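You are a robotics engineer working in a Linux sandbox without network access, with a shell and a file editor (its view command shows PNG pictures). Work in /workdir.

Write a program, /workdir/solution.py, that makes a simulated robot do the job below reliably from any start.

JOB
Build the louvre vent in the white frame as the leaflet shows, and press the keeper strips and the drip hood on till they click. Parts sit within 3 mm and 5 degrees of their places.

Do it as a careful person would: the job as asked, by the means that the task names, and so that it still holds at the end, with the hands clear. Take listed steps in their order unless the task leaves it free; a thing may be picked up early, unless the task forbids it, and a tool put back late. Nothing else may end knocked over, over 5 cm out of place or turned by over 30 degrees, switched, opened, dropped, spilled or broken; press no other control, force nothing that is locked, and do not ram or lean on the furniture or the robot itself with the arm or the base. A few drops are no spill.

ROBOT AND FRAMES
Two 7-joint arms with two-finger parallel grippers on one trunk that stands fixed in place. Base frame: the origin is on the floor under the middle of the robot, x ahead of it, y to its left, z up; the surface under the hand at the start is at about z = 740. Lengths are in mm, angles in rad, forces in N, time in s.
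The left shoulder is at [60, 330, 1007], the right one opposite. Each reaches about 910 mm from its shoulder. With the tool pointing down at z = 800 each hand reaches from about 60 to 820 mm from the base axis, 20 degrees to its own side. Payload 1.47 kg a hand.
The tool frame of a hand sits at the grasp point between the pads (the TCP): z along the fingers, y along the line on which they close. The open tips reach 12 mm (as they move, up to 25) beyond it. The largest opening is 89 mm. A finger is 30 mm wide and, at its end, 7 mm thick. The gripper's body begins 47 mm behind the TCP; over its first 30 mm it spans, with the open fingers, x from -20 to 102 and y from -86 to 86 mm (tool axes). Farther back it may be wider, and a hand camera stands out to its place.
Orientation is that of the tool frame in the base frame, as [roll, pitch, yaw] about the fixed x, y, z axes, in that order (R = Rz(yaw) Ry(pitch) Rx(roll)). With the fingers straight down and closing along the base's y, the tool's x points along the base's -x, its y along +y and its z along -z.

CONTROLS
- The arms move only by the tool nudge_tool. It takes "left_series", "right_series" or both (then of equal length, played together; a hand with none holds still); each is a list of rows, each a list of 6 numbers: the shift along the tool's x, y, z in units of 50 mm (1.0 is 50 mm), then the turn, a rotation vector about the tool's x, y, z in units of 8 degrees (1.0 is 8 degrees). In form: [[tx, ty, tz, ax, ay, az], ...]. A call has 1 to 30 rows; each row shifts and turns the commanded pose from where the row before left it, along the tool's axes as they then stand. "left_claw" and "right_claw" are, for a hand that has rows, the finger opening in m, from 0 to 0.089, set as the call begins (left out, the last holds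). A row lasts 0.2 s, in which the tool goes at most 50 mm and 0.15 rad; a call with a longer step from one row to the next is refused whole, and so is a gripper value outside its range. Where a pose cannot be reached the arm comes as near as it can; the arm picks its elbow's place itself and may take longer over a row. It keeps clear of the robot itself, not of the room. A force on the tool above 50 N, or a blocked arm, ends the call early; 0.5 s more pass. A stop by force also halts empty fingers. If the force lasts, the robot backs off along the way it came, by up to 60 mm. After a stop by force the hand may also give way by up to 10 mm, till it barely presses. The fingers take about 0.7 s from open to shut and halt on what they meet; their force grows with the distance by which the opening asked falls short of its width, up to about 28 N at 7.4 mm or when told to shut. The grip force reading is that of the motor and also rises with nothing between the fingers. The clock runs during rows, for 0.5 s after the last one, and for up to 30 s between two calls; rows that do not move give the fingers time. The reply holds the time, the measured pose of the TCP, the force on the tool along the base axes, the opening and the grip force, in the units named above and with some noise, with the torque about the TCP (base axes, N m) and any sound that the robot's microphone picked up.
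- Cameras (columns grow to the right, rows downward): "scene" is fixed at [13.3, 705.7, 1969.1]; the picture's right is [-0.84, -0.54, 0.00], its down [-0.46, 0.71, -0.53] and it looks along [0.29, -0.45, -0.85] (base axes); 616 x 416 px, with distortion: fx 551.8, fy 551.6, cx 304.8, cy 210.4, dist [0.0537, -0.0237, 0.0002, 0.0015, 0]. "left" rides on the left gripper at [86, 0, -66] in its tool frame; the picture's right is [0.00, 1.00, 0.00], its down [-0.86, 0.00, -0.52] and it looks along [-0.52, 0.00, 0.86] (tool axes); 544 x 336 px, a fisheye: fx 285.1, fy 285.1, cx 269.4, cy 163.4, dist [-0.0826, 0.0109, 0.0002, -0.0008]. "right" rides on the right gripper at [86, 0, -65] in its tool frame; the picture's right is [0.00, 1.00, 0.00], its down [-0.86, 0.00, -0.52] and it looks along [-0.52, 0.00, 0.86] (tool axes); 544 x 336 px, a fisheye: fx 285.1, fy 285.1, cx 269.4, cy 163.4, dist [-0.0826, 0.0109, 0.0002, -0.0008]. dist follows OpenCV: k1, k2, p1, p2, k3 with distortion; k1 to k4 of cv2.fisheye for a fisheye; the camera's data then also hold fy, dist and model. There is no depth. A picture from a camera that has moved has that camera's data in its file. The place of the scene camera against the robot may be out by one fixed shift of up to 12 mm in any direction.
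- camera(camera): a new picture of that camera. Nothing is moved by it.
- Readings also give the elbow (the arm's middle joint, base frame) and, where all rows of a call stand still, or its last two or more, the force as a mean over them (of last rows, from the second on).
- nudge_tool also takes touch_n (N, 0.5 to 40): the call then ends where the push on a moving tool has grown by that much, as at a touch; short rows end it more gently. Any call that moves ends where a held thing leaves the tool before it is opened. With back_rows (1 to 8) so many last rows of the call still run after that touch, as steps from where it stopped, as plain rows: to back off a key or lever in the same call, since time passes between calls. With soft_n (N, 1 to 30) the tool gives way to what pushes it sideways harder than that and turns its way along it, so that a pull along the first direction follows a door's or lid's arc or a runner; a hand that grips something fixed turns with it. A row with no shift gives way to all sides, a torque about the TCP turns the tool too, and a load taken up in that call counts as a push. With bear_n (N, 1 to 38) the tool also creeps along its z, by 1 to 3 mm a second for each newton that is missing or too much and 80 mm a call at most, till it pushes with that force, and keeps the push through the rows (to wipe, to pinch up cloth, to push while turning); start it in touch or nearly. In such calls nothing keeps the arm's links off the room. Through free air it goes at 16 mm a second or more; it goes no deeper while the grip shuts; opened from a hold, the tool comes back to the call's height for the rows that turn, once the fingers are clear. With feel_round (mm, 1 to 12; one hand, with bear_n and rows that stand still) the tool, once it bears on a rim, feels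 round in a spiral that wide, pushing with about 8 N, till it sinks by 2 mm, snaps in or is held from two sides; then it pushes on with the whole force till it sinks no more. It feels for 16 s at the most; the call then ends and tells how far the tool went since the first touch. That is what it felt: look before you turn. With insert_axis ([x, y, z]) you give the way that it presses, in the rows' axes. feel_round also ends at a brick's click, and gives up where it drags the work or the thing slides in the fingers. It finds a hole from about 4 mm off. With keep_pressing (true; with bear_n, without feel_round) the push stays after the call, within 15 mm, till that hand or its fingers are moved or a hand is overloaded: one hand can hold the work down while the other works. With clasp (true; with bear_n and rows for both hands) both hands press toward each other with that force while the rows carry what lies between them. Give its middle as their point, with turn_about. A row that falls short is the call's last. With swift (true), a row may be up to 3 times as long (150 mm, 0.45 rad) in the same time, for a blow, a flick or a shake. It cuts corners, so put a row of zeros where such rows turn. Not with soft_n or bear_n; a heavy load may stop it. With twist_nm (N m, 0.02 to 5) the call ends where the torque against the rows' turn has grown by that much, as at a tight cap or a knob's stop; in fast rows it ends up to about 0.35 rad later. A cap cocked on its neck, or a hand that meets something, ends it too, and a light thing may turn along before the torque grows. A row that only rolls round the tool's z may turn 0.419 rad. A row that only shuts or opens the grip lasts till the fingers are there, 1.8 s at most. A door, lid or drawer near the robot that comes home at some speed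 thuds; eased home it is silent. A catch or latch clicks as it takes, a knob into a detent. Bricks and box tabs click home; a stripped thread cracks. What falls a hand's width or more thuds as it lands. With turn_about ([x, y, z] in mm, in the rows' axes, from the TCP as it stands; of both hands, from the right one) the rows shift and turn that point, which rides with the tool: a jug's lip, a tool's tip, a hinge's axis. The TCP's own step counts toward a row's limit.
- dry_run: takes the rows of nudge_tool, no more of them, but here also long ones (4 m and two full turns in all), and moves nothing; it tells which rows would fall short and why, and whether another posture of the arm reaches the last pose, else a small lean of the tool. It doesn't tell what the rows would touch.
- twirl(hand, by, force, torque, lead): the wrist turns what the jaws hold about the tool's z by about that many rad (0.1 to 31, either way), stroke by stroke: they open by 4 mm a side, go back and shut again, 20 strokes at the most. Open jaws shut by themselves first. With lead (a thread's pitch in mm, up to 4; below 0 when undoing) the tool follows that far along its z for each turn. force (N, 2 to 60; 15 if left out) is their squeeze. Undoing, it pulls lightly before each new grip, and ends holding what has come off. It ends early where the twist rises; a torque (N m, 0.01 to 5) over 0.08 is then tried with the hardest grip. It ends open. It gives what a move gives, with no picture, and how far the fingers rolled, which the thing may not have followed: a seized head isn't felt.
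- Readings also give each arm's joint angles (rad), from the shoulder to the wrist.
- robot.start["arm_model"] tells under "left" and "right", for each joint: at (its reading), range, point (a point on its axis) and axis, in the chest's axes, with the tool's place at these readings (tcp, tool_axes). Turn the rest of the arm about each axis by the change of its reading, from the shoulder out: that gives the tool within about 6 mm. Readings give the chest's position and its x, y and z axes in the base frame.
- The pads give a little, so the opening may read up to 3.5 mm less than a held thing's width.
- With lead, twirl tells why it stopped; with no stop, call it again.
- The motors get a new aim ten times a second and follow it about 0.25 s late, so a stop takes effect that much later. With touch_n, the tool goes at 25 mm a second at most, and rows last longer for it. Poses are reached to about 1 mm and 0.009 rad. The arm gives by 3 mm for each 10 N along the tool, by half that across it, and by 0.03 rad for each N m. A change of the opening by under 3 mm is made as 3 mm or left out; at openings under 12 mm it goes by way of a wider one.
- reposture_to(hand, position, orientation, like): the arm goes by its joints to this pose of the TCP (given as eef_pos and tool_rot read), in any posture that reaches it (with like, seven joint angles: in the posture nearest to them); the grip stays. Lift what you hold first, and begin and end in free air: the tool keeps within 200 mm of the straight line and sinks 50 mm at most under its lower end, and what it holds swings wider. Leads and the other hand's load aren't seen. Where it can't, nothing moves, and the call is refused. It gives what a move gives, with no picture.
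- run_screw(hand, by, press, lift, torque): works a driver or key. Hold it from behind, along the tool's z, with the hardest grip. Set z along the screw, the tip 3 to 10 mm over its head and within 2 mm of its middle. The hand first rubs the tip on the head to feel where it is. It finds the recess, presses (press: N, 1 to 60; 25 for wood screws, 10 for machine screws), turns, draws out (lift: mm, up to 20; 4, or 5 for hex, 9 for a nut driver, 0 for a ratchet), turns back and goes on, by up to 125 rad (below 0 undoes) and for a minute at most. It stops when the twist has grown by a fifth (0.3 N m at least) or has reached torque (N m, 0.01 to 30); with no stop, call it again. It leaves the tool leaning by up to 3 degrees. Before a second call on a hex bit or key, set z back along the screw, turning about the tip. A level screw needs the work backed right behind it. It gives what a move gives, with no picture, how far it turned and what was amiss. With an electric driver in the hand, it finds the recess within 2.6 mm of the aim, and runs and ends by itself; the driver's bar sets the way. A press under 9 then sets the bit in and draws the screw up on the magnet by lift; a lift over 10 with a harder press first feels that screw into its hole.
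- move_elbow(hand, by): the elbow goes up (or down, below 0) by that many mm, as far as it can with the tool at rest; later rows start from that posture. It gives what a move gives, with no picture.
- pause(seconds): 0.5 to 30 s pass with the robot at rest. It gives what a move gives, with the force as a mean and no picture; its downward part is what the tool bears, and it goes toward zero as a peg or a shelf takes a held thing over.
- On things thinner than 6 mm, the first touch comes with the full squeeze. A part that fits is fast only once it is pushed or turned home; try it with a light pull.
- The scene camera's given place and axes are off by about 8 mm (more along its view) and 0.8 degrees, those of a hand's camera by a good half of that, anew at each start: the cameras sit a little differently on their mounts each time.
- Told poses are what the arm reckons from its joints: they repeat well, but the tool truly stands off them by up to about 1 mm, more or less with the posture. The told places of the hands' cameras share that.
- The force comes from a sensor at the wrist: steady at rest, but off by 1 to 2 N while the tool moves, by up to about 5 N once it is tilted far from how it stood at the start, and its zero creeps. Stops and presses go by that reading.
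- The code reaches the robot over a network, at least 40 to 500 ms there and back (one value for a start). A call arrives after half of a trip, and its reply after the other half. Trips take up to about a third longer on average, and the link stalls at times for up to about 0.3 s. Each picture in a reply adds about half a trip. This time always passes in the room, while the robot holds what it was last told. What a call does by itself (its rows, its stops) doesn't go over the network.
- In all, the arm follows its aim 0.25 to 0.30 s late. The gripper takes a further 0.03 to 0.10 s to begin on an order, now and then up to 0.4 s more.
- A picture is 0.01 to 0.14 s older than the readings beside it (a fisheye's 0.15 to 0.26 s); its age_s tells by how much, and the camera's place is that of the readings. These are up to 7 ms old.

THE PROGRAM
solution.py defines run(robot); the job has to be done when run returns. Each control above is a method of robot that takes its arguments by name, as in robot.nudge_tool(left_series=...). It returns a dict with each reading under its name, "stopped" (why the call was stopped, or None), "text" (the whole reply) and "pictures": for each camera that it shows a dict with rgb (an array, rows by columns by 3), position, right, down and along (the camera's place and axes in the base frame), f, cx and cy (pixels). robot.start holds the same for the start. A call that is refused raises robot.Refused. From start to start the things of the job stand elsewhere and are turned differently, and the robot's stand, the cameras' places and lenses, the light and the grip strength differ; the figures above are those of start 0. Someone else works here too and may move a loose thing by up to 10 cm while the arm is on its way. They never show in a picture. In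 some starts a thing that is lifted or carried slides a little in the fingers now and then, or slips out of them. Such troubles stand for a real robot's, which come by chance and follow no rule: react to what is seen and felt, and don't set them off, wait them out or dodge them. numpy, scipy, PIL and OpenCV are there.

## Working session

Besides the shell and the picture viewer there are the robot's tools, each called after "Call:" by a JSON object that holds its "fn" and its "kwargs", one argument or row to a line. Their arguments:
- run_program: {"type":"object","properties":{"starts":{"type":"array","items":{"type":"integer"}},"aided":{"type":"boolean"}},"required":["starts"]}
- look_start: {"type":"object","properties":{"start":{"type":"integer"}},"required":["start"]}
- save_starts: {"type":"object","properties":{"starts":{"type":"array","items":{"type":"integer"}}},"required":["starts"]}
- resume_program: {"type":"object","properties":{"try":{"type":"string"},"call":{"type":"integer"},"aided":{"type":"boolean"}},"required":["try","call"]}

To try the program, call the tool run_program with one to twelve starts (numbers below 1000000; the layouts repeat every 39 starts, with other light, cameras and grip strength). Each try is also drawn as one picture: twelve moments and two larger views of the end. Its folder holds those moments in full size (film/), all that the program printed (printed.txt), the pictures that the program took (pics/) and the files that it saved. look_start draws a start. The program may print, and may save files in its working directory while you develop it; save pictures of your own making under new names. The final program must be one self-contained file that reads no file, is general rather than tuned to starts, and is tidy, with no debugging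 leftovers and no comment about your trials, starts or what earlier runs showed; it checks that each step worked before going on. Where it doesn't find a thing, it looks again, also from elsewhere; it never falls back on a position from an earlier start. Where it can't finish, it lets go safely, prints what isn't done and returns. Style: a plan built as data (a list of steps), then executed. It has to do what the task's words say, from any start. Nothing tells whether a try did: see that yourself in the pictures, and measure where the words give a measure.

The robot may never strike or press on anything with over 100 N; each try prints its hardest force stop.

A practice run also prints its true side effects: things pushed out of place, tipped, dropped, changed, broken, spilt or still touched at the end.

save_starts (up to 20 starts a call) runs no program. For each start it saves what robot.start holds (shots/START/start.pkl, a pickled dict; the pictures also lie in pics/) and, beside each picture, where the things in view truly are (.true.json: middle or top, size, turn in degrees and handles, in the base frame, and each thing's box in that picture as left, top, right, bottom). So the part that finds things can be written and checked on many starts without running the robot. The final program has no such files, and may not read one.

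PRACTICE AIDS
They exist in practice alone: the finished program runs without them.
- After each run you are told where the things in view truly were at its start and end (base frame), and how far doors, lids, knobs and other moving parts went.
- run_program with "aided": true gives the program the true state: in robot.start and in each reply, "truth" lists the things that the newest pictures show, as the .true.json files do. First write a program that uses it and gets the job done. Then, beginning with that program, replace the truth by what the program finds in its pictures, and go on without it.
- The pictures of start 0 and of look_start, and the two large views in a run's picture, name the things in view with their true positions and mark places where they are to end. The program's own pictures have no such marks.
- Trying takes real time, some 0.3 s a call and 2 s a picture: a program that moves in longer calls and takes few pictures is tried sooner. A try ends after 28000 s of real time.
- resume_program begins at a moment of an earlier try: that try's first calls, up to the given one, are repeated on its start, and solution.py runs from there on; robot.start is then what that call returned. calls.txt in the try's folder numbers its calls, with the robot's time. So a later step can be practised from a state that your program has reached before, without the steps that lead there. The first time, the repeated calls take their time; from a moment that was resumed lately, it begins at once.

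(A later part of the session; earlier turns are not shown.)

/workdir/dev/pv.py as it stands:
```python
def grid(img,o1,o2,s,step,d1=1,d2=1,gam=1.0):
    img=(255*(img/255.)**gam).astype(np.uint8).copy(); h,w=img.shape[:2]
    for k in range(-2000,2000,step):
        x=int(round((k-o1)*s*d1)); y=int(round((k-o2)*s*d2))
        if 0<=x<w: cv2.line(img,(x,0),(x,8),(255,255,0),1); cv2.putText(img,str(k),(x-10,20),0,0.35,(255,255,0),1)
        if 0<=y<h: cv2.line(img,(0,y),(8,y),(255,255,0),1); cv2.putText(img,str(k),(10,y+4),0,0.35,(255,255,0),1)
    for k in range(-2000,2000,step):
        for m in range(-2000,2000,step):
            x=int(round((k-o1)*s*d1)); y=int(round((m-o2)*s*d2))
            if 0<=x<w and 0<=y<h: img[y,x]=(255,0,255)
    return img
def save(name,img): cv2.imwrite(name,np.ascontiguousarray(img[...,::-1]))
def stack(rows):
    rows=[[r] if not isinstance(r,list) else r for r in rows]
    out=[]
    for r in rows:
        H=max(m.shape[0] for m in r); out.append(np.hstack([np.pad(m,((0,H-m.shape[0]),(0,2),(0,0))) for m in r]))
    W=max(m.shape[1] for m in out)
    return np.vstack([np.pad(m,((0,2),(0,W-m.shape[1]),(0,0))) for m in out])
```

```bash
cd /workdir && cat src/c_find.py src/d_robot.py
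```

```text
# ---------------------------------------------------------------- the things of the job

def ramp(value, none, full):
    return np.clip((value - none) / (full - none), 0, 1)


def blueness(rgb):
    return (rgb[..., 2] - rgb[..., 0]) / (rgb.mean(-1) + 0.1)


COLOURS = {  # from 0 to 1, of colours that are given as multiples of the table's
    'red': lambda rgb: ramp(rgb[..., 0] / (rgb[..., 1] + 0.05), 1.3, 1.8),
    'white': lambda rgb: ramp(rgb.mean(-1), 1.0, 1.25),
    'paper': lambda rgb: ramp(blueness(rgb), 0.0, 0.06) * ramp(rgb.mean(-1), 0.7, 0.9),
    'black': lambda rgb: ramp(rgb[..., 0], 0.8, 0.5) * ramp(blueness(rgb), -0.2, 0),
    'bluish': lambda rgb: ramp(rgb[..., 2] - rgb[..., 0], -0.05, 0.1) * ramp(rgb[..., 0], 1.0, 0.8),
    'blue': lambda rgb: ramp(blueness(rgb), 0.02, 0.2) * ramp(rgb[..., 2], 0.35, 0.65),
}


@dataclass(eq=False)
class Kind:
    name: str
    shape: Shape          # what its edges look like
    hull: Shape           # what it hides and is in the way of
    colour: str
    level: float          # the height of the face by which it is found
    patches: list         # rectangles (x0, x1, y0, y1) that have the colour, seen from above
    feet: tuple = (0,)    # heights at which it may stand, on the table or in a rack
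    symmetric: bool = True


def bar(length, width, height, edges_above=-math.inf):
    return Shape([box(-length / 2, length / 2, -width / 2, width / 2, 0, height)], 4, edges_above)


FRAME = Kind('frame', frame_shape(), frame_shape(), 'red', 34.7, [(-127, -114, -55, 55)], symmetric=False)
LEAFLET = Kind('leaflet', Shape([prism([(0, 0), (0.2, 0), (142.2, 265), (142, 265)], 0, -210, 210)], 10),
               Shape([prism([(-8, 0), (290, 0), (150, 272), (132, 272)], 0, -220, 220)], 12),
               'paper', 0, [(-205, 205, 3, 12)], symmetric=False)
SCREEN = Kind('screen', screen_shape(), Shape([box(-106, 106, -78, 78, 0, 5), box(-1.5, 1.5, -20, 20, 5, 17)]),
              'blue', 5, [(-103, 103, 71, 75), (-103, 103, -75, -71), (-2, 2, -70, 70)])
COMB = Kind('comb', comb_shape(), bar(213, 12, COMB_HEIGHT), 'black', COMB_HEIGHT, [(-104, 104, -4, 4)], (0, 4), False)
SLAT = Kind('slat', bar(188, 3, 38, 17), bar(188, 3, 38), 'bluish', 38, [(-92, 92, 0, 0)], (5,))
KEEPER = Kind('keeper strip', bar(212, 19, 12.4), bar(212, 19, 12.4), 'white', 12.4, [(-104, 104, -7, 7)])
HOOD = Kind('drip hood', hood_shape(), hood_shape(), 'blue', 14.7, [(-71, 71, -10, 7)], symmetric=False)


@dataclass(eq=False)
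class Thing:
    kind: Kind
    pose: np.ndarray
    merit: float = 0.0

    def distance(self, points):
        return self.kind.hull.distance(moved(inv(self.pose), points))

    def outline(self):
        return moved(self.pose, self.kind.hull.points)


def overhead_view(shots, grid, table):
    """At each point of a level grid: the mean colour, in multiples of the table's, and the mean edge.

    An edge is a complex number: its strength, up to 1, at twice the angle of its normal.
    """
    colours, edges, weights = 0, 0, 1e-6
    for shot in shots:
        pixels, sight = shot.project(grid), shot.camera[:3, 3] - grid
        weight = shot.shows(pixels) * (300 * sight[..., 2] / (sight ** 2).sum(-1)) ** 3
        colour = sample(shot.rgb, pixels) / table_colour(shot, table)
        tone = np.log(colour + 0.15)
        slope = (cv2.Sobel(tone, -1, 1, 0) + 1j * cv2.Sobel(tone, -1, 0, 1)) ** 2
        colours = colours + weight[..., None] * colour
        edges = edges + weight * slope.sum(-1) / (abs(slope).sum(-1) + 0.15)
        weights = weights + weight
    return colours / weights[..., None], edges / weights


def likely_poses(kind, shots, area, table, others, grain=2.0):
    """Yields scores and poses, best first, at which the kind's top face shows its colour and its edges."""
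    x0, x1, y0, y1 = area
    grid = np.stack(np.meshgrid(np.arange(x0, x1, grain), np.arange(y0, y1, grain), [table]), -1)[:, :, 0]
    colours, edges = overhead_view(shots, grid + [0, 0, kind.level + np.mean(kind.feet)], table)
    colours = COLOURS[kind.colour](colours)
    for thing in others:
        local, hull = moved(inv(thing.pose), grid)[..., :2], thing.kind.hull
        colours[((local > hull.low[:2]) & (local < hull.high[:2])).all(-1)] = 0
    level = (abs(kind.shape.points[:, 2] - kind.level) < 0.5) & (abs(kind.shape.tangents[:, 2]) < 0.01)
    rim, tangents = kind.shape.points[level], kind.shape.tangents[level]
    face = np.array([(x, y, 0) for x0, x1, y0, y1 in kind.patches
                     for x in np.linspace(x0, x1, 9) for y in np.linspace(y0, y1, 5)])
    margin = int(2 * norm(rim, axis=1).max() / grain) + 4
    colours, edges = np.pad(colours, margin), np.pad(edges, margin)
    best, angles = np.zeros(colours.shape), np.zeros(colours.shape)
    coloured = np.flatnonzero(colours > 0.25)
    for angle in np.arange(0, 180 if kind.symmetric else 360, 2.0):
        turned = turn('z', angle)
        to_face, to_rim = [(moved(turned, points) / grain).round().astype(int) @ [1, colours.shape[1], 0]
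                           for points in (face, rim)]
        cells = coloured - to_face[len(face) // 2]
        cells = cells[colours.take(cells[:, None] + to_face[::6]).mean(1) > 0.35]
        normals = -(moved(turned, tangents) @ [1, 1j, 0]) ** 2
        score = (edges.take(cells[:, None] + to_rim) @ normals.conj()).real / len(rim)
        score *= colours.take(cells[:, None] + to_face).mean(1)
        better = score > best.flat[cells]
        best.flat[cells[better]], angles.flat[cells[better]] = score[better], angle
    best, angles = best[margin:-margin, margin:-margin], angles[margin:-margin, margin:-margin]
    while best.max() > 0.1:
        peak = np.unravel_index(best.argmax(), best.shape)
        pose = shift(*grid[peak]) @ turn('z', angles[peak])
        yield best[peak], pose
        best[(abs(moved(inv(pose), grid)[..., :2]) < kind.shape.high[:2] * [1, 0.5] + 8).all(-1)] = 0


def best_shots(shots, point, count=6):
    """The pictures that show the point largest."""
    showing = [shot for shot in shots if shot.shows(shot.project(point + np.eye(3) * 40)).any()]
    return sorted(showing, key=lambda shot: norm(shot.camera[:3, 3] - point))[:count]


def search(kind, count, shots, area, table, others):
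    """Up to so many things of a kind within the area, the surest first, that stand clear of the others."""
    found = []
    for score, seed in itertools.islice(likely_poses(kind, shots, area, table, others), 2 * count + 3):
        near = best_shots(shots, seed[:3, 3])
        flips = (0, 180) if kind in (COMB, HOOD) else (0,)
        trials = [fit_on_plane(near, kind.shape, seed @ shift(z=foot) @ turn('z', flip), others)
                  for foot in kind.feet for flip in flips]
        pose, fit = max(trials, key=lambda trial: trial[1].support)
        pose, fit = fit_on_plane(near, kind.shape, slid_along(near, kind.shape, pose, others), others, (1.5, 1, 0.7))
        found.append(Thing(kind, pose, math.sqrt(score) * fit.support * min(1, fit.count / 60)))
    kept = []
    for thing in sorted(found, key=lambda thing: -thing.merit):
        if all((other.distance(thing.outline()) < -0.5).mean() < 0.03 for other in [*others, *kept]):
            kept.append(thing)
    return kept


# ---------------------------------------------------------------- arms and hands

UPPER_ARM, FOREARM = np.array([52.5, 0, 293]), np.array([-77.5, 0, 342.5])
WRIST, TOOL_LENGTH = np.array([-76, 0, 97.0]), 149.8
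JOINT_LOW = np.array([-3.054, -2.024, -3.054, 0.76, -3.054, -1.658, -3.054])
JOINT_HIGH = np.array([3.054, 2.059, 3.054, 3.159, 3.054, 3.106, 3.054])
CAMERA_TILT = 31.06
CAMERA_MOUNT = shift(86.5, 0, -66.4) @ turn('y', -CAMERA_TILT) @ turn('z', 90)
ROW_UNITS = np.array([50, 50, 50, 8, 8, 8])
WIDE_OPEN = 89


class Trouble(Exception):
    """Something did not go as planned."""


def about(axis, angles):
    """Rotation matrices for an array of joint angles."""
    i, j = {'y': (2, 0), 'z': (0, 1)}[axis]
    matrices = np.tile(np.eye(3), np.shape(angles) + (1, 1))
    matrices[..., i, i] = matrices[..., j, j] = np.cos(angles)
    matrices[..., j, i], matrices[..., i, j] = np.sin(angles), -np.sin(angles)
    return matrices


def wrapped(angles):
    return (angles + np.pi) % (2 * np.pi) - np.pi


def camera_at(position, azimuth, tilt):
    """The tool pose that puts the camera at the position, tilted from straight down toward the azimuth."""
    facing = turn('z', azimuth) @ turn('y', CAMERA_TILT - tilt) @ DOWN
    return shift(*position) @ facing @ shift(*-CAMERA_MOUNT[:3, 3])


class Arm:
    """The kinematics of one arm."""

    def __init__(self, side):
        self.side, self.outward = side, 1 if side == 'left' else -1
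        self.shoulder = np.array([60, 330 * self.outward, 1007.0])
        self.signs = np.array([-self.outward, 1] * 4)[:7]

    def chain(self, joints):
        """The tool's pose and the places of elbow and wrist, for one posture or many."""
        angles = (joints * self.signs).T
        upper = about('z', angles[0]) @ about('y', angles[1]) @ about('z', angles[2])
        fore = upper @ about('y', angles[3])
        flange = fore @ about('z', angles[4]) @ about('y', angles[5])
        elbow = self.shoulder + upper @ UPPER_ARM
        wrist = elbow + fore @ FOREARM
        tool = np.tile(np.eye(4), joints.shape[:-1] + (1, 1))
        tool[..., :3, :3] = flange @ about('z', angles[6] + np.pi)
        tool[..., :3, 3] = wrist + flange @ (WRIST + [0, 0, TOOL_LENGTH])
        return tool, elbow, wrist

    def postures(self, tool):
        """Joint angles that give the tool this pose, for a close series of angles of the last joint."""
        q7 = np.linspace(-3.05, 3.05, 240)
        flange = tool[:3, :3] @ about('z', -q7 - np.pi)
        reach = tool[:3, 3] - flange @ (WRIST + [0, 0, TOOL_LENGTH]) - self.shoulder
        bend = ((reach ** 2).sum(1) - UPPER_ARM @ UPPER_ARM - FOREARM @ FOREARM) / (2 * norm(UPPER_ARM) * norm(FOREARM))
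        q4 = math.atan2(*UPPER_ARM[::2]) - math.atan2(*FOREARM[::2]) + np.arccos(np.clip(bend, -1, 1))
        in_forearm, in_flange = about('y', -q4) @ UPPER_ARM + FOREARM, np.einsum('nji,nj->ni', flange, reach)
        sine = -in_flange[:, 1] / in_forearm[:, 0]
        fits = (abs(bend) < 1) & (abs(sine) < 1)
        q4, q7, flange, in_forearm, in_flange, sine = (v[fits] for v in (q4, q7, flange, in_forearm, in_flange, sine))
        found = []
        for q5 in (np.arcsin(sine), wrapped(np.pi - np.arcsin(sine))):
            q6 = wrapped(np.arctan2(np.cos(q5) * in_forearm[:, 0], in_forearm[:, 2])
                         - np.arctan2(in_flange[:, 0], in_flange[:, 2]))
            upper = flange @ about('y', -q6) @ about('z', -q5) @ about('y', -q4)
            for s in (1, -1):
                q1, q2 = np.arctan2(s * upper[:, 1, 2], s * upper[:, 0, 2]), s * np.arccos(upper[:, 2, 2].clip(-1, 1))
                found.append(np.c_[q1, q2, np.arctan2(s * upper[:, 2, 1], -s * upper[:, 2, 0]), q4, q5, q6, q7])
        joints = np.vstack(found) * self.signs
        return joints[((joints > JOINT_LOW) & (joints < JOINT_HIGH)).all(1)]

    def strain(self, joints):
        """How awkward postures are: near the joints' limits, twisted, or with a low elbow."""
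        margin = np.minimum(joints - JOINT_LOW, JOINT_HIGH - joints)
        sag = np.maximum(0, 1200 - self.chain(joints)[1][..., 2]) / 150
        return np.maximum(0, 0.5 - margin) ** 2 @ [20, 20, 20, 10, 20, 20, 20] + sag ** 2 \
            + joints ** 2 @ [0.1, 0, 0.3, 0, 0.3, 0, 0]

    def effort(self, *tools):
        """The least strain with which the hardest of the poses can be held; infinite if it is out of reach."""
        return max(self.strain(self.postures(tool)).min(initial=math.inf) for tool in tools)

    def ranked_postures(self, tools, near):
        """Yields a few unlike postures for the first pose from which the others follow smoothly, best first."""
        options = self.postures(tools[-1])
        costs = self.strain(options)
        for tool in reversed(tools[:-1]):
            earlier = self.postures(tool)
            onward = costs + 4 * cdist(earlier, options, 'sqeuclidean')
            options, costs = earlier, self.strain(earlier) + onward.min(1, initial=math.inf)
        costs = costs / len(tools) + 0.2 * ((options - near) ** 2).sum(1)
        for _ in range(5):
            if costs.min(initial=math.inf) < math.inf:
                best = options[costs.argmin()]
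                yield best
                costs[abs(options - best).max(1) < 0.7] = math.inf


class Hand(Arm):
    """One hand of the robot. It keeps the pose last commanded (aim) and what it holds (load, in tool axes)."""

    def __init__(self, robot, side, readings):
        super().__init__(side)
        self.robot, self.readings = robot, readings
        self.aim, self.load, self.clicks = self.pose, None, 0
        self.mount, self.calibrated = CAMERA_MOUNT, False
        resting = self.postures(shift(300, 560 * self.outward, 1080) @ turn('z', -40 * self.outward) @ DOWN)
        self.rest = resting[self.strain(resting).argmin()]

    def reading(self, name):
        return np.array(self.readings[f'{self.side}_{name}'], float)

    @property
    def pose(self):
        pose = shift(*self.reading('eef_pos'))
        pose[:3, :3] = Rotation.from_euler('xyz', self.reading('tool_rot')).as_matrix()
        return pose

    @property
    def joints(self):
        return self.reading('joint angles')

    @property
    def gap(self):
        return float(self.reading('finger_gap'))

    def call(self, control, **arguments):
        """Works a control of the robot; gives the reason why it stopped early, or an empty text."""
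        reply = getattr(self.robot, control)(**arguments)
        self.readings.update(reply)
        self.clicks += bool(re.search(r'heard.*(snap|click)', reply['text']))
        return reply['stopped'] or ''

    def give_up(self, reason):
        self.aim = self.pose
        raise Trouble(f'the {self.side} hand was stopped: {reason}')

    def move(self, goal, stride=40.0, touch=None, opening=None, still=0):
        """Goes straight to the goal, by stride mm a row; tells whether a touch of so many N ended the move."""
        start, way = self.aim, difference(self.aim, goal)
        count = max(1, math.ceil(norm(way[:3]) / stride), math.ceil(norm(way[3:]) / 7))
        poses = [start @ motion(way * k / count) for k in range(count + 1)] + [goal] * still
        rows = [(difference(a, b) / ROW_UNITS).round(6).tolist() for a, b in zip(poses, poses[1:])]
        options = {'touch_n': touch} if touch else {}
        if opening is not None:
            options[f'{self.side}_claw'] = opening / 1000
        for first in range(0, len(rows), 30):
            reason = self.call('nudge_tool', **{f'{self.side}_series': rows[first:first + 30]}, **options)
            if touch and "row's line" in reason:
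                done = difference(start, self.pose)[:3] @ way[:3] / (way[:3] @ way[:3])
                self.aim = start @ motion(way * np.clip(done, 0, 1))
                return True
            if reason:
                self.give_up(reason)
        self.aim = goal
        return False

    def correct(self, goal):
        """The aim that brings the tool to the goal, in view of how it now stands off its aim."""
        return goal @ inv(self.pose) @ self.aim

    def grip(self, opening):
        self.move(self.aim, opening=opening)

    def swing(self, joints):
        """Goes by the joints to a posture."""
        tool = self.chain(joints)[0]
        reason = self.call('reposture_to', hand=self.side, position=tool[:3, 3].tolist(), like=joints.tolist(),
                           orientation=Rotation.from_matrix(tool[:3, :3]).as_euler('xyz').tolist())
        if reason:
            self.give_up(reason)
        self.aim = tool

    def feel(self):
        """Force and torque (N mm) on the tool at rest, in the base axes."""
        self.call('pause', seconds=0.6)
        return np.array([self.reading('ft_force'), 1000 * self.reading('torque')])

    def shoot(self):
        if self.load is None and self.gap < WIDE_OPEN - 5:
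            self.grip(WIDE_OPEN)
        self.call('pause', seconds=0.6)
        return Shot(self, self.robot.camera(camera=self.side)['pictures'][self.side], self.pose, self.gap)
```

```bash
cd /workdir && cat src/e_plan.py src/f_bench.py
```

```text
# ---------------------------------------------------------------- grasps and the plan

@functools.cache
def hand_shape(gap):
    return Shape(hand_prisms(gap), 6)


def clearance(shape, pose, things):
    """How near a shape at this pose comes to the nearest of the things, up to 60 mm."""
    points, least = moved(pose, shape.points), 60.0
    for thing in things:
        local, hull = moved(inv(thing.pose), points), thing.kind.hull
        near = ((local > hull.low - least) & (local < hull.high + least)).all(1)
        if near.any():
            least = min(least, hull.distance(local[near]).min(), shape.distance(moved(inv(pose), thing.outline())).min())
    return least


@dataclass(eq=False)
class Grasp:
    tool: np.ndarray      # in the part's axes
    width: float
    opening: float
    closing: float
    cost: float


def pinches(width, opening, top, tips, offsets, pitches, yaws=(0, 180), closing=0):
    """Grasps across a part, with the lowest corner of the fingers at one of the heights in tips.

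    Offsets shift the pinched patch from the part's middle and pitches lean the hand, both toward its camera.
    The first of each series is the one preferred.
    """
    for tip, offset, pitch, yaw in itertools.product(tips, offsets, pitches, yaws):
        tool = shift(z=tip + 15 * abs(math.sin(math.radians(pitch)))) @ turn('y', -pitch) @ shift(z=tip_reach(width))
        pad = moved(tool, np.mgrid[-14.5:15, 0:1, 0.5:40].reshape(3, -1).T - [0, 0, tip_reach(width)])
        middle = pad[pad[:, 2] < top, 0].mean()
        cost = 0.3 * abs(tip - tips[0]) + 0.08 * abs(offset) + 0.06 * abs(pitch - pitches[0])
        yield Grasp(turn('z', yaw) @ shift(-offset - middle) @ tool @ DOWN, width, opening, closing, cost)


def hood_grasps():
    """The lip slopes, so the fingers either lean against that slope or reach down to its edge with a corner."""
    for offset, yaw in itertools.product((0, 25, -25), (0, 180)):
        tool = shift(offset, -5, 7.2) @ turn('x', 25) @ turn('z', yaw) @ shift(z=tip_reach(17)) @ DOWN
        yield Grasp(tool, 16.5, 23, 12, 0.08 * abs(offset))
    for grasp in pinches(24.8, 31, 3, (-1.5,), (0, 25, -25, 50, -50), (-45, -55), closing=22):
        grasp.cost += 1
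        yield grasp


GRASPS = {
    SCREEN: [*pinches(3.5, 20, 17, (6.5,), (0,), (0, -15, 15, -30), (90, 270))],
    COMB: [*pinches(12, 24, COMB_HEIGHT, (29,), (0, 27, -27, 54), (0, -15, 15, -30, -45))],
    SLAT: [*pinches(3, 12, 38, (19, 24), (0, 20, -20), (0, -15, 15, -30))],
    KEEPER: [*pinches(19, 27, 12.4, (3, 6.5), (0, 25, -25, 50, -50), (0, -15, 15, -30, -45))],
    HOOD: [*hood_grasps()],
}


@dataclass
class Step:
    task: str
    kind: Kind
    seat: np.ndarray      # where the part belongs, in the frame's axes
    way: tuple            # heights over the seat: start of the way in, places to feel that it runs free, end
    slack: float = 3.5    # so far short of the end it may be let go
    push: float = 0       # with so many N a part that clicks is pushed while it is held
    presses: tuple = ()   # points of the part that the finger tips then press on


def slot(k):
    """The seat of the slat in slot k, counted from the red block."""
    mouth = shift(FIRST_SLOT + k * SLOT_PITCH, 0, FLOOR + COMB_HEIGHT)
    return mouth @ turn('y', -SLOT_LEAN) @ turn('z', 90) @ shift(z=-44)


SIDES = (('left', 1), ('right', -1))
PLAN = [
    Step('lay the insect screen into the frame', SCREEN, shift(z=FLOOR), (56, 42, 0)),
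    *[Step(f'stand a comb along the {side} wall', COMB, shift(0, s * (COMB_SEAT - 0.7), FLOOR), (56, 42, 22, 0))
      for side, s in SIDES],
    *[Step(f'slide slat {SLOT_COUNT - k} into its slots', SLAT, slot(k), (56, 5), slack=20)
      for k in range(SLOT_COUNT - 1, 0, -1)],
    Step('start the last slat in its slots by the near wall and let it slide home', SLAT, slot(0), (56, 25.5)),
    *[Step(f'press a keeper strip onto the {side} comb', KEEPER, shift(0, s * COMB_SEAT, 56.7), (16, 0), push=20,
           presses=((0, 0, 12.4), (70, 0, 12.4), (-70, 0, 12.4))) for side, s in SIDES],
    Step('press the drip hood onto the far wall', HOOD, shift(116.1, 0, 48) @ turn('z', -90), (22, 0), slack=8,
         presses=((0, -7.5, 14.7), (45, -7.5, 14.7), (-45, -7.5, 14.7))),
]


# ---------------------------------------------------------------- getting about and looking

AIR = 105  # hands travel so high over the table
RACKS = {kind: Kind('rack', shape, shape, '', 0, []) for kind, shape in ((SLAT, bar(124, 30, 20)), (COMB, bar(116, 40, 18)))}


class Bench:
    """The two hands and what they know of the table."""

    def __init__(self, robot):
        readings = dict(robot.start)
        self.hands = [Hand(robot, side, readings) for side in ('right', 'left')]
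        self.table, self.frame = TABLE_HEIGHT, None
        self.fixed, self.loose, self.racks = [], [], []

    def things(self, but=None):
        return [thing for thing in self.fixed + self.loose if thing is not but]

    @staticmethod
    def bodies(gap, load, tool):
        return [(hand_shape(round(gap)), tool)] + ([(load.kind.hull, tool @ load.pose)] if load else [])

    def height(self, gap, load, tool):
        """How far the lowest point of a hand and its load is over the table."""
        return min(moved(pose, shape.points)[:, 2].min() for shape, pose in self.bodies(gap, load, tool)) - self.table

    def raised(self, gap, load, tool):
        return shift(z=max(0, AIR - self.height(gap, load, tool))) @ tool

    def is_free(self, hand, postures):
        """Whether arm, hand and load stay in free air in all of these postures."""
        for tool, elbow, wrist in zip(*hand.chain(postures)):
            links = np.vstack([np.linspace(elbow, wrist, 5), np.linspace(wrist, (tool @ shift(z=-150))[:3, 3], 3)])
            if self.height(hand.gap, hand.load, tool) < AIR - 22 or links[:, 2].min() < self.table + 140:
                return False
            if any(thing.distance(links).min() < 70 for thing in self.fixed):
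                return False
            if any(clearance(*body, self.fixed) < 10 for body in self.bodies(hand.gap, hand.load, tool)):
                return False
        return True

    def routes(self, hand, start, end):
        """Yields the straight swing, then detours that pass higher and nearer to the shoulder."""
        yield [start, end]
        middle = (start + end) / 2
        tool = hand.chain(middle)[0]
        inward = unit((hand.shoulder - tool[:3, 3]) * [1, 1, 0])
        for up, back in ((60, 0), (60, 80), (140, 80), (140, 170), (220, 220)):
            options = hand.postures(shift(*inward * back) @ shift(z=up) @ self.raised(hand.gap, hand.load, tool))
            if len(options):
                yield [start, options[norm(options - middle, axis=1).argmin()], end]
        yield [start, hand.rest, end]

    def swing_to(self, hand, postures):
        """Lifts the hand into free air and swings it to the first of the postures to which there is a way."""
        lifted = self.raised(hand.gap, hand.load, hand.aim)
        if lifted[2, 3] > hand.aim[2, 3] + 5:
            hand.move(lifted, stride=25)
        for joints in postures:
            for route in self.routes(hand, hand.joints, joints):
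                if self.is_free(hand, np.vstack([np.linspace(a, b, 16)[1:] for a, b in zip(route, route[1:])])):
                    with contextlib.suppress(hand.robot.Refused):
                        for posture in route[1:]:
                            hand.swing(posture)
                        return
        raise Trouble(f'the {hand.side} hand finds no free way')

    def park(self, but=None):
        for hand in self.hands:
            if hand is not but and abs(hand.joints - hand.rest).max() > 0.2:
                self.swing_to(hand, [hand.rest])

    def travel(self, hand, *tools):
        """Takes the hand to the first pose, ready for the others; the other hand makes room."""
        self.park(but=hand)
        self.swing_to(hand, hand.ranked_postures(tools, hand.joints))

    def viewpoints(self, hand, point, distance, tilts):
        """Yields strain and tool pose for the ways in which the hand's camera can look at a point."""
        for azimuth, tilt in itertools.product(range(-180, 180, 30), tilts):
            back = (turn('z', azimuth) @ turn('y', -tilt))[:3, 2]
            tool = camera_at(point + distance * back, azimuth, tilt + 6)
            strain = hand.effort(tool)
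            if strain < 6 and self.height(WIDE_OPEN, None, tool) > AIR \
                    and clearance(hand_shape(WIDE_OPEN), tool, self.fixed) > 35:
                yield strain + norm(difference(hand.aim, tool)[3:]) / 300, tool

    def look(self, point, count=1, distance=280, tilts=(5, 20, 35), hands=None):
        """Pictures of a point from up to so many sides, taken by the hand that gets there more easily."""
        choices = [(hand, list(self.viewpoints(hand, point, distance, tilts))) for hand in hands or self.hands]
        hand, views = max(choices, key=lambda choice: sum(1 / (1 + strain) for strain, _ in choice[1]))
        chosen = []
        while views and len(chosen) < count:
            scores = [min([norm(difference(tool, other)[3:]) for other in chosen], default=0) / 20 - strain
                      for strain, tool in views]
            chosen.append(views.pop(np.argmax(scores))[1])
        return self.pictures(hand, sorted(chosen, key=heading))

    def pictures(self, hand, tools):
        shots = []
        for tool in tools:
            with contextlib.suppress(Trouble):
                self.travel(hand, tool)
                shots.append(hand.shoot())
        return shots

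    def sweep(self, x):
        """Pictures of the whole table from higher up than anything on it."""
        views = ((400, -15, 15), (140, 0, 15), (140, 0, 42), (300, -15, 42))
        return [shot for hand in self.hands for shot in self.pictures(
            hand, [camera_at((x, y * hand.outward, 1150), azimuth * hand.outward, tilt) for y, azimuth, tilt in views])]

    def find_frame(self):
        """Finds the frame and calibrates both cameras on it, keeping off whatever stands behind it."""
        shots = []
        for x in (430, 500, 360):
            shots += self.sweep(x)
            for frame in search(FRAME, 1, shots, (300, 850, -350, 400), self.table, [])[:1]:
                self.fixed = [frame, Thing(LEAFLET, frame.pose @ shift(140) @ turn('z', -90))]
                for hand in self.hands:
                    shots += self.look(frame.pose[:3, 3] + [0, 0, 30], 6, 290, (5, 20, 35, 50), [hand])
                frame.pose, fit = calibrate(self.hands, shots, FRAME.shape, frame.pose)
                if fit.support > 0.6:
                    self.frame, self.table = frame, frame.pose[2, 3]
                    for hand in self.hands:
                        hand.calibrated = True
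                    return shots
                for hand in self.hands:
                    hand.mount = CAMERA_MOUNT
        raise Trouble('the frame is not to be found')

    def scan(self, count=1, distance=330):
        """Pictures of the table all round the frame."""
        spots = ((-40, -300), (250, -300), (250, 0), (250, 300), (-40, 280), (-130, 0))
        return [shot for x, y in spots for shot in self.look(self.frame.pose[:3, 3] + [x, y, 0], count, distance)]

    def table_area(self):
        return self.frame.pose[0, 3] - 215, 1080, -640, 700

    def survey(self, kinds):
        """Finds the frame, the leaflet and so many parts of each kind."""
        shots = self.find_frame()
        for leaflet in search(LEAFLET, 1, shots, self.table_area(), self.table, [self.frame])[:1]:
            self.fixed = [self.frame, leaflet]
        shots += self.scan()
        for kind, count in kinds.items():
            self.loose += search(kind, count, shots, self.table_area(), self.table, self.things())[:count]
        self.racks = [Thing(RACKS[part.kind], part.pose @ shift(z=self.table - part.pose[2, 3]))
                      for part in self.loose if part.pose[2, 3] > self.table + 2]

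    def find_again(self, kind, last_seen):
        """Looks for a part round the place where it was last seen, then all over the table."""
        if last_seen is not None:
            x, y = last_seen[:2]
            yield from search(kind, 1, self.look(last_seen, 3), (x - 230, x + 230, y - 230, y + 230),
                              self.table, self.things())[:1]
        yield from search(kind, 2, self.scan(2, 300), self.table_area(), self.table, self.things())[:2]
```

```bash
cd /workdir && cat src/g_job.py dev/dbg.py mk.sh tmp/ed.py tmp/common.py
```

```text
# ---------------------------------------------------------------- building

@dataclass
class Carry:
    hand: Hand
    grasp: Grasp
    flip: np.ndarray      # a symmetric part may go in end for end
    spot: np.ndarray      # where it is set down to be taken anew, or None if it goes to its seat


PLAY_IN_HAND = {  # how far a held part may shift and turn, in tool axes; a slat is seen too nearly edge-on to tell
    SCREEN: (1, 0.3, 3, 0.4, 2, 0.4), COMB: (1, 0.3, 3, 0.4, 2, 0.4),
    KEEPER: (0.05, 0.3, 3, 0.4, 1, 0.4), HOOD: (2, 1.5, 3, 5, 2, 0.5),
}


def handiest(costs):
    """Of the holds whose costs are given, the three cheapest of each hand."""
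    ranked = sorted(costs, key=lambda hold: (hold[0].side, costs[hold]))
    return [hold for _, holds in itertools.groupby(ranked, lambda hold: hold[0]) for hold in list(holds)[:3]]


class Builder(Bench):
    """Picks the parts up and builds them in."""

    def __init__(self, robot):
        super().__init__(robot)
        self.in_hand, self.last_seen = None, None

    def course(self, grasp, kind, poses):
        """The tool poses that hold a part in the given poses, after one in free air over the first."""
        tools = [pose @ grasp.tool for pose in poses]
        return [self.raised(grasp.opening, Thing(kind, inv(grasp.tool)), tools[0]), *tools]

    def cost(self, hand, grasp, part, poses):
        """How awkward it is to hold the part in a series of poses; infinite where it cannot be done."""
        above, *_, tool = self.course(grasp, part.kind, poses)
        strain = hand.effort(above, tool)
        if strain > 8 or self.height(grasp.opening, None, tool) < -3:
            return math.inf
        room = clearance(hand_shape(grasp.opening), tool, self.things(part) + self.racks)
        return strain + max(0, 3 - room) if room > 0.3 else math.inf

    def holds(self, part, poses):
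        """The cost of each hand and grasp that can hold the part in these poses."""
        costs = {(hand, grasp): grasp.cost + self.cost(hand, grasp, part, poses)
                 for hand in self.hands for grasp in GRASPS[part.kind]}
        return {hold: cost for hold, cost in costs.items() if cost < math.inf}

    def way_in(self, step, flip, frame):
        return [frame @ step.seat @ flip @ shift(z=height) for height in step.way]

    def free_spots(self, part):
        for x, y, angle in itertools.product(range(-90, 211, 60), (-330, -260, -190, 190, 260, 330), range(0, 360, 30)):
            pose = self.frame.pose @ shift(x, y) @ turn('z', angle)
            if clearance(part.kind.hull, pose, self.things(part) + self.racks) > 40:
                yield pose

    def plan_carry(self, part, step):
        """Chooses hand and grasp; if none serves at both ends, the part first goes to a handier spot."""
        picks = self.holds(part, [part.pose])
        flips = [turn('z', angle) for angle in ((0, 180) if part.kind.symmetric else (0,))]
        options = [(cost + self.cost(*hold, part, self.way_in(step, flip, self.frame.pose)), Carry(*hold, flip, None))
                   for hold, cost in picks.items() for flip in flips]
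        if all(cost == math.inf for cost, _ in options):
            ends = self.holds(part, self.way_in(step, flips[0], self.frame.pose))
            firsts, seconds = handiest(picks), handiest(ends)
            for spot in self.free_spots(part):
                onward = min((ends[hold] + self.cost(*hold, part, [spot]) for hold in seconds), default=math.inf)
                if onward < math.inf:
                    options += [(onward + picks[hold] + self.cost(*hold, part, [spot]), Carry(*hold, None, spot))
                                for hold in firsts]
        cost, carry = min(options, key=lambda option: option[0], default=(math.inf, None))
        if cost == math.inf:
            raise Trouble(f'the {part.kind.name} cannot be reached')
        return carry

    def look_over(self, part, carry):
        """Brings the hand over the part, the last joint a quarter turn off, and takes a picture from the side."""
        hand = carry.hand
        self.park(but=hand)
        postures = hand.ranked_postures(self.course(carry.grasp, part.kind, [part.pose]), hand.joints)
        turned = [joints - np.eye(7)[6] * math.copysign(math.pi / 2, joints[6]) * s for joints in postures for s in (1, -1)]
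        self.swing_to(hand, [joints for joints in turned if abs(joints[6]) < JOINT_HIGH[6]])
        return hand.shoot()

    def confirm(self, part, shot):
        """Corrects the part's pose from a close picture; tells whether it is there at all."""
        shape, others = part.kind.shape, self.things(part)
        pose, _ = fit_on_plane([shot], shape, part.pose, others, (5, 3, 1.5))
        part.pose, fit = fit_on_plane([shot], shape, slid_along([shot], shape, pose, others), others, (2, 1, 0.7))
        return fit.support > 0.45

    def candidates(self, kind):
        """Yields the known parts of a kind, the surest first, then those that a new search turns up."""
        yield from sorted([part for part in self.loose if part.kind is kind], key=lambda part: -part.merit)[:1]
        for part in self.find_again(kind, self.last_seen):
            self.loose.append(part)
            yield part

    def approach(self, step):
        """Ends with a hand over a part that has just been seen in its place; gives the part and the carry."""
        for part in self.candidates(step.kind):
            for _ in range(4):
                carry, before = self.plan_carry(part, step), part.pose
                if not self.confirm(part, self.look_over(part, carry)):
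                    break
                change = difference(before, part.pose)
                if norm(change) < 6 and self.cost(carry.hand, carry.grasp, part, [part.pose]) < math.inf:
                    return part, carry
            self.loose.remove(part)
            self.last_seen = part.pose[:3, 3]
        raise Trouble(f'no {step.kind.name} is to be found')

    @staticmethod
    def descend(hand, goal, stride=5.0):
        """Moves to the goal unless something is in the way; gives the distance that is left."""
        free = hand.feel()[0]
        for _ in range(4):
            if not hand.move(goal, stride, touch=4) or norm(hand.feel()[0] - free) > 2.5:
                break
        return norm(difference(hand.pose, goal)[:3])

    @staticmethod
    def check_grip(hand, grasp):
        if not (max(1.2, grasp.width - 3.5) < hand.gap < grasp.width + 2.5 and hand.reading('grip_force') > 6):
            raise Trouble('the part is not in the fingers')

    def pick_up(self, part, hand, grasp):
        above, tool = self.course(grasp, part.kind, [part.pose])
        self.travel(hand, above, tool)
        hand.move(self.raised(grasp.opening, None, tool), opening=grasp.opening, still=3)
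        if self.descend(hand, tool) > 4:
            raise Trouble(f'something keeps the hand from the {part.kind.name}')
        hand.grip(grasp.closing)
        hand.load = Thing(part.kind, motion(difference(hand.pose, tool) * [1, 0, 1, 0, 1, 0]) @ inv(grasp.tool))
        self.in_hand = part, hand, grasp
        self.loose.remove(part)
        self.check_grip(hand, grasp)
        hand.move(shift(z=25) @ tool, stride=8)
        hand.move(above, stride=20)
        self.check_grip(hand, grasp)

    def release(self, hand, grasp):
        hand.grip(grasp.opening)
        hand.load, self.in_hand = None, None

    def set_down(self, spot):
        part, hand, grasp = self.in_hand
        self.travel(hand, *self.course(grasp, part.kind, [spot]))
        self.check_grip(hand, grasp)
        self.descend(hand, spot @ shift(z=-1) @ inv(hand.load.pose), 3)
        self.release(hand, grasp)
        part.pose, part.merit = spot, 2.0
        self.loose.append(part)

    def measure(self, hand):
        """From one picture: how the load sits in the hand, and the frame's pose as this hand has it here."""
        shot, load = hand.shoot(), hand.load
        if load.kind in PLAY_IN_HAND:
            starts = [shift(z=slid) @ load.pose for slid in (0, 4, 8)]
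            fits = [fit_edges([shot], load.kind.shape, lambda values, _: inv(hand.mount) @ motion(values) @ start,
                              PLAY_IN_HAND[load.kind], (6, 4, 2, 1, 0.7)) for start in starts]
            best = np.argmax([fit.support for fit in fits])
            load.pose = motion(fits[best].values) @ starts[best]
        blockers = self.things(self.frame) + [Thing(load.kind, shot.tool @ load.pose)]
        fit = fit_edges([shot], FRAME.shape, lambda values, _: inv(shot.camera) @ self.frame.pose @ motion(values),
                        (0.7, 0.7, 0.5, 0.02, 0.02, 0.15), (2, 1, 0.7), blockers)
        return self.frame.pose @ motion(fit.values)

    def lead_in(self, hand, way, step):
        """Leads the load along its way. Gives None if it got in, else the torque about its cross axis."""
        tools = [pose @ inv(hand.load.pose) for pose in way]
        hand.move(shift(z=8) @ tools[0], stride=10, still=2)
        aims = [hand.correct(tool) for tool in tools]
        hand.move(aims[0], stride=4, touch=4)
        free, clicks = hand.feel(), hand.clicks
        for aim in aims[1:]:
            left = self.descend(hand, aim, 2.5)
            torque = (hand.feel() - free)[1] @ way[0][:3, 1]
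            if left > step.slack or (abs(torque) > 200 and aim is not aims[-1]):
                return torque
        if step.push:
            hand.move(shift(z=-12) @ aims[-1], stride=1.5, touch=step.push)
            if hand.clicks == clicks:
                return torque
        return None

    def build_in(self, step, flip):
        part, hand, grasp = self.in_hand
        self.travel(hand, *self.course(grasp, part.kind, self.way_in(step, flip, self.frame.pose)))
        above, along = hand.aim, 0.0
        for across in (0, 0, 0.8, -0.8, 1.6, -1.6):
            self.check_grip(hand, grasp)
            way = [pose @ shift(along, across) for pose in self.way_in(step, flip, self.measure(hand))]
            torque = self.lead_in(hand, way, step)
            if torque is None:
                break
            along += 0.7 * np.sign(torque) * (abs(torque) > 100)
            hand.move(way[0] @ inv(hand.load.pose), stride=5)
            hand.move(above, stride=10)
        else:
            raise Trouble(f'the {part.kind.name} does not go in')
        self.release(hand, grasp)
        hand.move(way[-1] @ shift(z=35) @ inv(way[-1]) @ hand.aim, stride=8)
        part.pose = way[-1] @ shift(z=-step.way[-1])

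    @staticmethod
    def press(hand, point):
        """Presses down on a point with the lowest edge of the shut fingers."""
        corners = moved(hand.aim, hand_shape(0).points)
        onto = shift(*point - corners[corners[:, 2] < corners[:, 2].min() + 0.5].mean(0)) @ hand.aim
        hand.move(shift(z=20) @ onto, opening=0, still=3)
        hand.move(shift(z=-18) @ onto, stride=1.5, touch=28)
        hand.move(shift(z=20) @ onto, stride=10)

    def inspect(self, part):
        shots = self.look(moved(part.pose, np.array([0, 0, part.kind.level])), 1, 230, (5,))
        return shots

    def attempt(self, step):
        for _ in range(3):
            part, carry = self.approach(step)
            self.pick_up(part, carry.hand, carry.grasp)
            if carry.spot is None:
                break
            self.set_down(carry.spot)
        else:
            raise Trouble(f'the {part.kind.name} cannot be brought to the frame')
        clicks = carry.hand.clicks
        self.build_in(step, carry.flip)
        for point in step.presses:
            self.press(carry.hand, moved(part.pose, np.array(point)))
        self.fixed.append(part)
        self.inspect(part)
        if step.presses and carry.hand.clicks == clicks:
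            raise Trouble(f'the {part.kind.name} did not click')

    def let_go(self):
        """Puts back what a hand still holds, or notes where it was lost."""
        if self.in_hand is not None:
            part, hand, grasp = self.in_hand
            try:
                self.check_grip(hand, grasp)
                self.set_down(part.pose)
            except Trouble:
                self.last_seen = np.r_[hand.pose[:2, 3], self.table]
                self.release(hand, grasp)

    def carry_out(self, step):
        for attempts_left in reversed(range(4)):
            try:
                return self.attempt(step)
            except Trouble:
                self.let_go()
                if not attempts_left:
                    raise


def run(robot):
    builder, steps = Builder(robot), list(PLAN)
    try:
        builder.survey({kind: sum(step.kind is kind for step in steps) for kind in (SCREEN, COMB, KEEPER, HOOD, SLAT)})
        while steps:
            builder.carry_out(steps[0])
            steps.pop(0)
        print('The louvre vent is built.')
    except (Trouble, robot.Refused) as trouble:
        print(f'Stopped: {trouble}. Not done: ' + '; '.join(step.task for step in steps))
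    with contextlib.suppress(Trouble, robot.Refused):
        builder.park()


# ---- debugging suffix
import pickle, time, traceback
np.set_printoptions(precision=2, suppress=True, linewidth=200)
LOG = open('log.txt', 'w', buffering=1); REC = []; CTX = {'tag': '', 'n': 0, 'b': None}
def log(*a): print('%3d' % CTX['n'], *a, file=LOG)
def wrap(owner, name, after=None, before=None):
    raw = owner.__dict__[name] if isinstance(owner, type) else owner[name]
    static = isinstance(raw, staticmethod); f = raw.__func__ if static else raw
    def g(*a, **k):
        old = CTX['tag']; CTX['tag'] = name if name not in ('call', 'shoot', 'feel', 'move', 'swing_to') else old
        if before: before(*a, **k)
        t = time.process_time()
        try: r = f(*a, **k)
        except Trouble as e:
            if not getattr(e, 'seen', 0): log('   TROUBLE in', name, e); e.seen = 1
            raise
        finally: CTX['tag'] = old
        CTX['dt'] = time.process_time() - t
        if after: after(r, *a, **k)
        return r
    if isinstance(owner, type): setattr(owner, name, staticmethod(g) if static else g)
    else: owner[name] = g
def P(p): return '(%.1f %.1f %.1f|%.1f)' % (*p[:3, 3], heading(p))
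def _call(r, h, control, **k):
    CTX['n'] += 1
    for l in h.readings['text'].split('\n'):
        if 'heard' in l: log('   ', l, 'F', h.reading('ft_force'))
    if r and "row's line" not in r: log('    STOP', r)
wrap(Hand, 'call', _call)
def _shoot(s, h):
    CTX['n'] += 1; b = CTX['b']
    REC.append(dict(side=h.side, tool=s.tool, gap=h.gap, mount=h.mount, cal=h.calibrated, tag=CTX['tag'], n=CTX['n'],
                    pic=dict(rgb=s.rgb.astype(np.uint8), f=s.focal[0], fy=s.focal[1], cx=s.centre[0], cy=s.centre[1], dist=list(s.lens[3::-1])),
                    load=h.load and (h.load.kind.name, h.load.pose), fixed=[(t.kind.name, t.pose) for t in b.fixed], loose=[(t.kind.name, t.pose) for t in b.loose], focus=CTX.get('focus')))
wrap(Hand, 'shoot', _shoot)
_fit = fit_edges
def fit_edges(*a, **k):
    r = _fit(*a, **k); CTX['fits'] = (CTX.get('fits', []) + [r])[-12:]; return r
def focus(part): CTX['focus'] = (part.kind.name, part.pose)
wrap(Builder, '__init__', lambda r, b, robot: CTX.update(b=b))
wrap(globals(), 'calibrate', lambda r, *a: log('calibrate', P(r[0]), 'sup %.2f' % r[1].support, r[1].values))
wrap(globals(), 'search', lambda r, kind, n, shots, *a: log('search', kind.name, len(shots), '%.1fs' % CTX['dt'], ' '.join('%.2f%s' % (t.merit, P(t.pose)) for t in r[:n + 1])))
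wrap(Builder, 'attempt', None, lambda b, step: log('==', step.task, 't', b.hands[0].readings['time_s']))
def G(g):
    z = g.tool[:3, 2]; return 'grasp(%.0f %.0f %.0f|lean %.0f %.0f|yaw %.0f)' % (*g.tool[:3, 3], math.degrees(math.asin(-z[0])), math.degrees(math.asin(-z[1])), heading(g.tool))
wrap(Builder, 'plan_carry', lambda c, b, part, step: log(' plan', P(part.pose), c.hand.side, G(c.grasp), 'RELAY ' + P(c.spot) if c.spot is not None else '', '%.1fs' % CTX['dt']))
wrap(Builder, 'look_over', None, lambda b, part, c: focus(part))
wrap(Builder, 'confirm', lambda r, b, part, s: log(' confirm', r, difference(CTX['focus'][1], part.pose)[[0, 1, 5]], 'sup %.2f' % CTX['fits'][-1].support, CTX['fits'][-1].count))
wrap(Builder, 'pick_up', lambda r, b, part, h, g: log(' picked gap', h.gap, 'grip', h.reading('grip_force')))
wrap(Builder, 'measure', lambda r, b, h: log(' measure load', difference(inv(b.in_hand[2].tool), h.load.pose), 'sup %.2f' % max(f.support for f in CTX['fits'][-4:-1]), CTX['fits'][-2].count, 'frame', CTX['fits'][-1].values[[0, 1, 2, 5]], 'sup %.2f' % CTX['fits'][-1].support, 'gap', h.gap))
def _feel(r, h):
    CTX['feels'] = (CTX.get('feels', []) + [r])[-8:]
    if CTX['tag'] == 'lead_in':
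        if CTX.get('free') is None: CTX['free'] = r; return
        ax = CTX['way'][0][:3, :3]; d = (r - CTX['free']) @ ax
        log('   at', difference(CTX['way'][-1], h.pose @ h.load.pose)[:3], 'F', d[0], 'M', d[1].round())
wrap(Hand, 'feel', _feel)
wrap(Builder, 'lead_in', lambda r, b, h, way, step: log(' lead_in ->', r, difference(way[-1], h.pose @ h.load.pose)[:3], 'F', h.reading('ft_force')), lambda b, h, way, step: CTX.update(free=None, way=way))
wrap(Builder, 'descend')
wrap(Builder, 'inspect', None, lambda b, part: focus(part))
def _move(r, h, goal, stride=40, touch=None, **k):
    if CTX['tag'] == 'press' and touch: log(' press', r, 'z %.1f' % (h.pose[2, 3] - goal[2, 3] - 18), 'F', h.reading('ft_force'))
wrap(Hand, 'move', _move); wrap(Builder, 'press')
for _n in ('set_down', 'let_go', 'build_in', 'approach'): wrap(Builder, _n)
_routes = Bench.routes
def routes(self, hand, start, end):
    for i, r in enumerate(_routes(self, hand, start, end)):
        CTX['detour'] = i; CTX['tries'] = CTX.get('tries', 0) + 1
        yield r
Bench.routes = routes
wrap(Bench, 'swing_to', lambda r, b, h, p: CTX['tries'] > 2 and log('    route', CTX['tries'], 'detour', CTX['detour'], h.joints), lambda b, h, p: CTX.update(tries=0))
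_swing = Hand.swing
def swing(self, joints):
    try: _swing(self, joints)
    except self.robot.Refused as e: log('    REFUSED', self.side, self.joints, '->', joints, e); raise
    if abs(self.joints - joints).max() > 0.1: log('    other posture', joints, self.joints)
Hand.swing = swing
_run = run
def run(robot):
    t = time.time()
    try: _run(robot)
    except Exception: traceback.print_exc(file=LOG); raise
    finally:
        log('end: cpu %.0f wall %.0f' % (time.process_time(), time.time() - t)); pickle.dump(REC, open('rec.pkl', 'wb'))
#!/bin/bash
cd /workdir; cat src/*.py > solution.py; for f in "$@"; do cat dev/$f.py >> solution.py; done; python3 -m py_compile solution.py && wc -l solution.py
def sub(f,a,b):
    f='/workdir/'+f; s=open(f).read(); assert s.count(a)==1,(f,s.count(a),a); open(f,'w').write(s.replace(a,b))
def between(f,a,b,new):
    f='/workdir/'+f; s=open(f).read(); i=s.index(a); j=s.index(b,i+1) if b else len(s); open(f,'w').write(s[:i]+new+s[j:])
import pickle,glob,time,sys,os
for f in sorted(glob.glob('/workdir/src/[abc]_*.py')): exec(compile(open(f).read(),f,'exec'))
exec(open('/workdir/dev/pv.py').read())
np.set_printoptions(precision=2,suppress=True,linewidth=170)
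lay=pickle.load(open('/workdir/tmp/lay.pkl','rb'))
M0=np.eye(4); M0[:3,:3]=np.array([[0,1,0],[-0.8566,0,-0.5159],[-0.5159,0,0.8566]]).T; M0[:3,3]=86.5,0,-66.4
class H:
    def __init__(s): s.mount=M0.copy(); s.calibrated=False
def load(s):
    V=pickle.load(open(f'/workdir/runs/021_start{s}/views.pkl','rb')); hands={'left':H(),'right':H()}; out=[]
    for v in V:
        T=np.eye(4); T[:3,3]=v['pose'][0]; T[:3,:3]=v['pose'][1]
        sh=Shot(hands[v['h']],v['pic'],T,v['gap']); sh.tag=v['tag']; out.append(sh)
    return list(hands.values()),out
def true_frame(s):
    S=[t['centre'] for t in lay[s%39] if t['name']=='louvre slat']; return shift(np.median([s[0] for s in S])+44,np.median([s[1] for s in S])-270,740)
STARTS=(0,4,7,9,15,18,22,26,29,30,32,38)
def truth(s,kind):
    nm={'screen':'insect screen','comb':'black slat comb','slat':'louvre slat','keeper strip':'white keeper strip','drip hood':'drip hood','leaflet':'leaflet'}
    if kind is FRAME: return [true_frame(s)@shift(1)]
    T=lay[s%39]
    if kind is LEAFLET: T=[t for t in pickle.load(open(f'/workdir/runs/021_start{s}/things.pkl','rb')) if t['name']=='leaflet' and -200<t['centre'][1]<400]
    out=[]
    for t in T:
        if t['name']==nm[kind.name]:
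            P=shift(*t['centre'][:2],t['foot_top_z'][0])@turn('z',t['yaw']+(90 if kind in(SCREEN,COMB,KEEPER) else 0))
            out.append(P@shift(0,-96.5) if kind is LEAFLET else P)
    return out
def err(s,kind,P):
    best=None
    for T in truth(s,kind):
        for f in ((0,180) if kind in (SCREEN,SLAT,KEEPER) else (0,)):
            d=difference(T@turn('z',f),P)[[0,1,2,5]]
            if best is None or norm(d)<norm(best): best=d
    return best if best is not None else np.full(4,999.)
def calibrated(s):
    cal=pickle.load(open('/workdir/tmp/cal.pkl','rb')); hands,shots=load(s)
    for h,m in zip(hands,cal[s][1]): h.mount=m
    return hands,shots,cal[s][0]
AREA=(240,1080,-640,700)
def draw(sh,things,sc=1.5,gam=0.8):
    im=cv2.resize((255*(sh.rgb/255)**gam).astype(np.uint8),None,fx=sc,fy=sc,interpolation=cv2.INTER_CUBIC)
    for t in things:
        idx,px,n=visible_edges(sh,t.kind.shape,inv(sh.camera)@t.pose,())
        for p in px: cv2.circle(im,tuple(np.round(((p+.5)*sc-.5)*8).astype(int)),6,(255,0,255),-1,cv2.LINE_AA,3)
    return np.ascontiguousarray(im[::-1,::-1])
KINDS={k.name:k for k in (FRAME,LEAFLET,SCREEN,COMB,SLAT,KEEPER,HOOD)}
def rec(run,tags=None):
    out=[]
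    for r in pickle.load(open(glob.glob(f'/workdir/runs/{int(run):03d}_*/rec.pkl')[0] if str(run).isdigit() else f'/workdir/runs/{run}/rec.pkl','rb')):
        if tags and r['tag'] not in tags: continue
        h=H(); h.mount=r['mount']; h.calibrated=r['cal']; h.side=r['side']
        sh=Shot(h,r['pic'],r['tool'],r['gap']); sh.tag=r['tag']; sh.n=r['n']; sh.gap=r['gap']
        sh.load=r['load'] and Thing(KINDS[r['load'][0]],r['load'][1]); sh.focus=r['focus'] and Thing(KINDS[r['focus'][0]],r['focus'][1])
        sh.fixed=[Thing(KINDS[n],p) for n,p in r['fixed']]; sh.loose=[Thing(KINDS[n],p) for n,p in r['loose']]
        out.append(sh)
    return out
```

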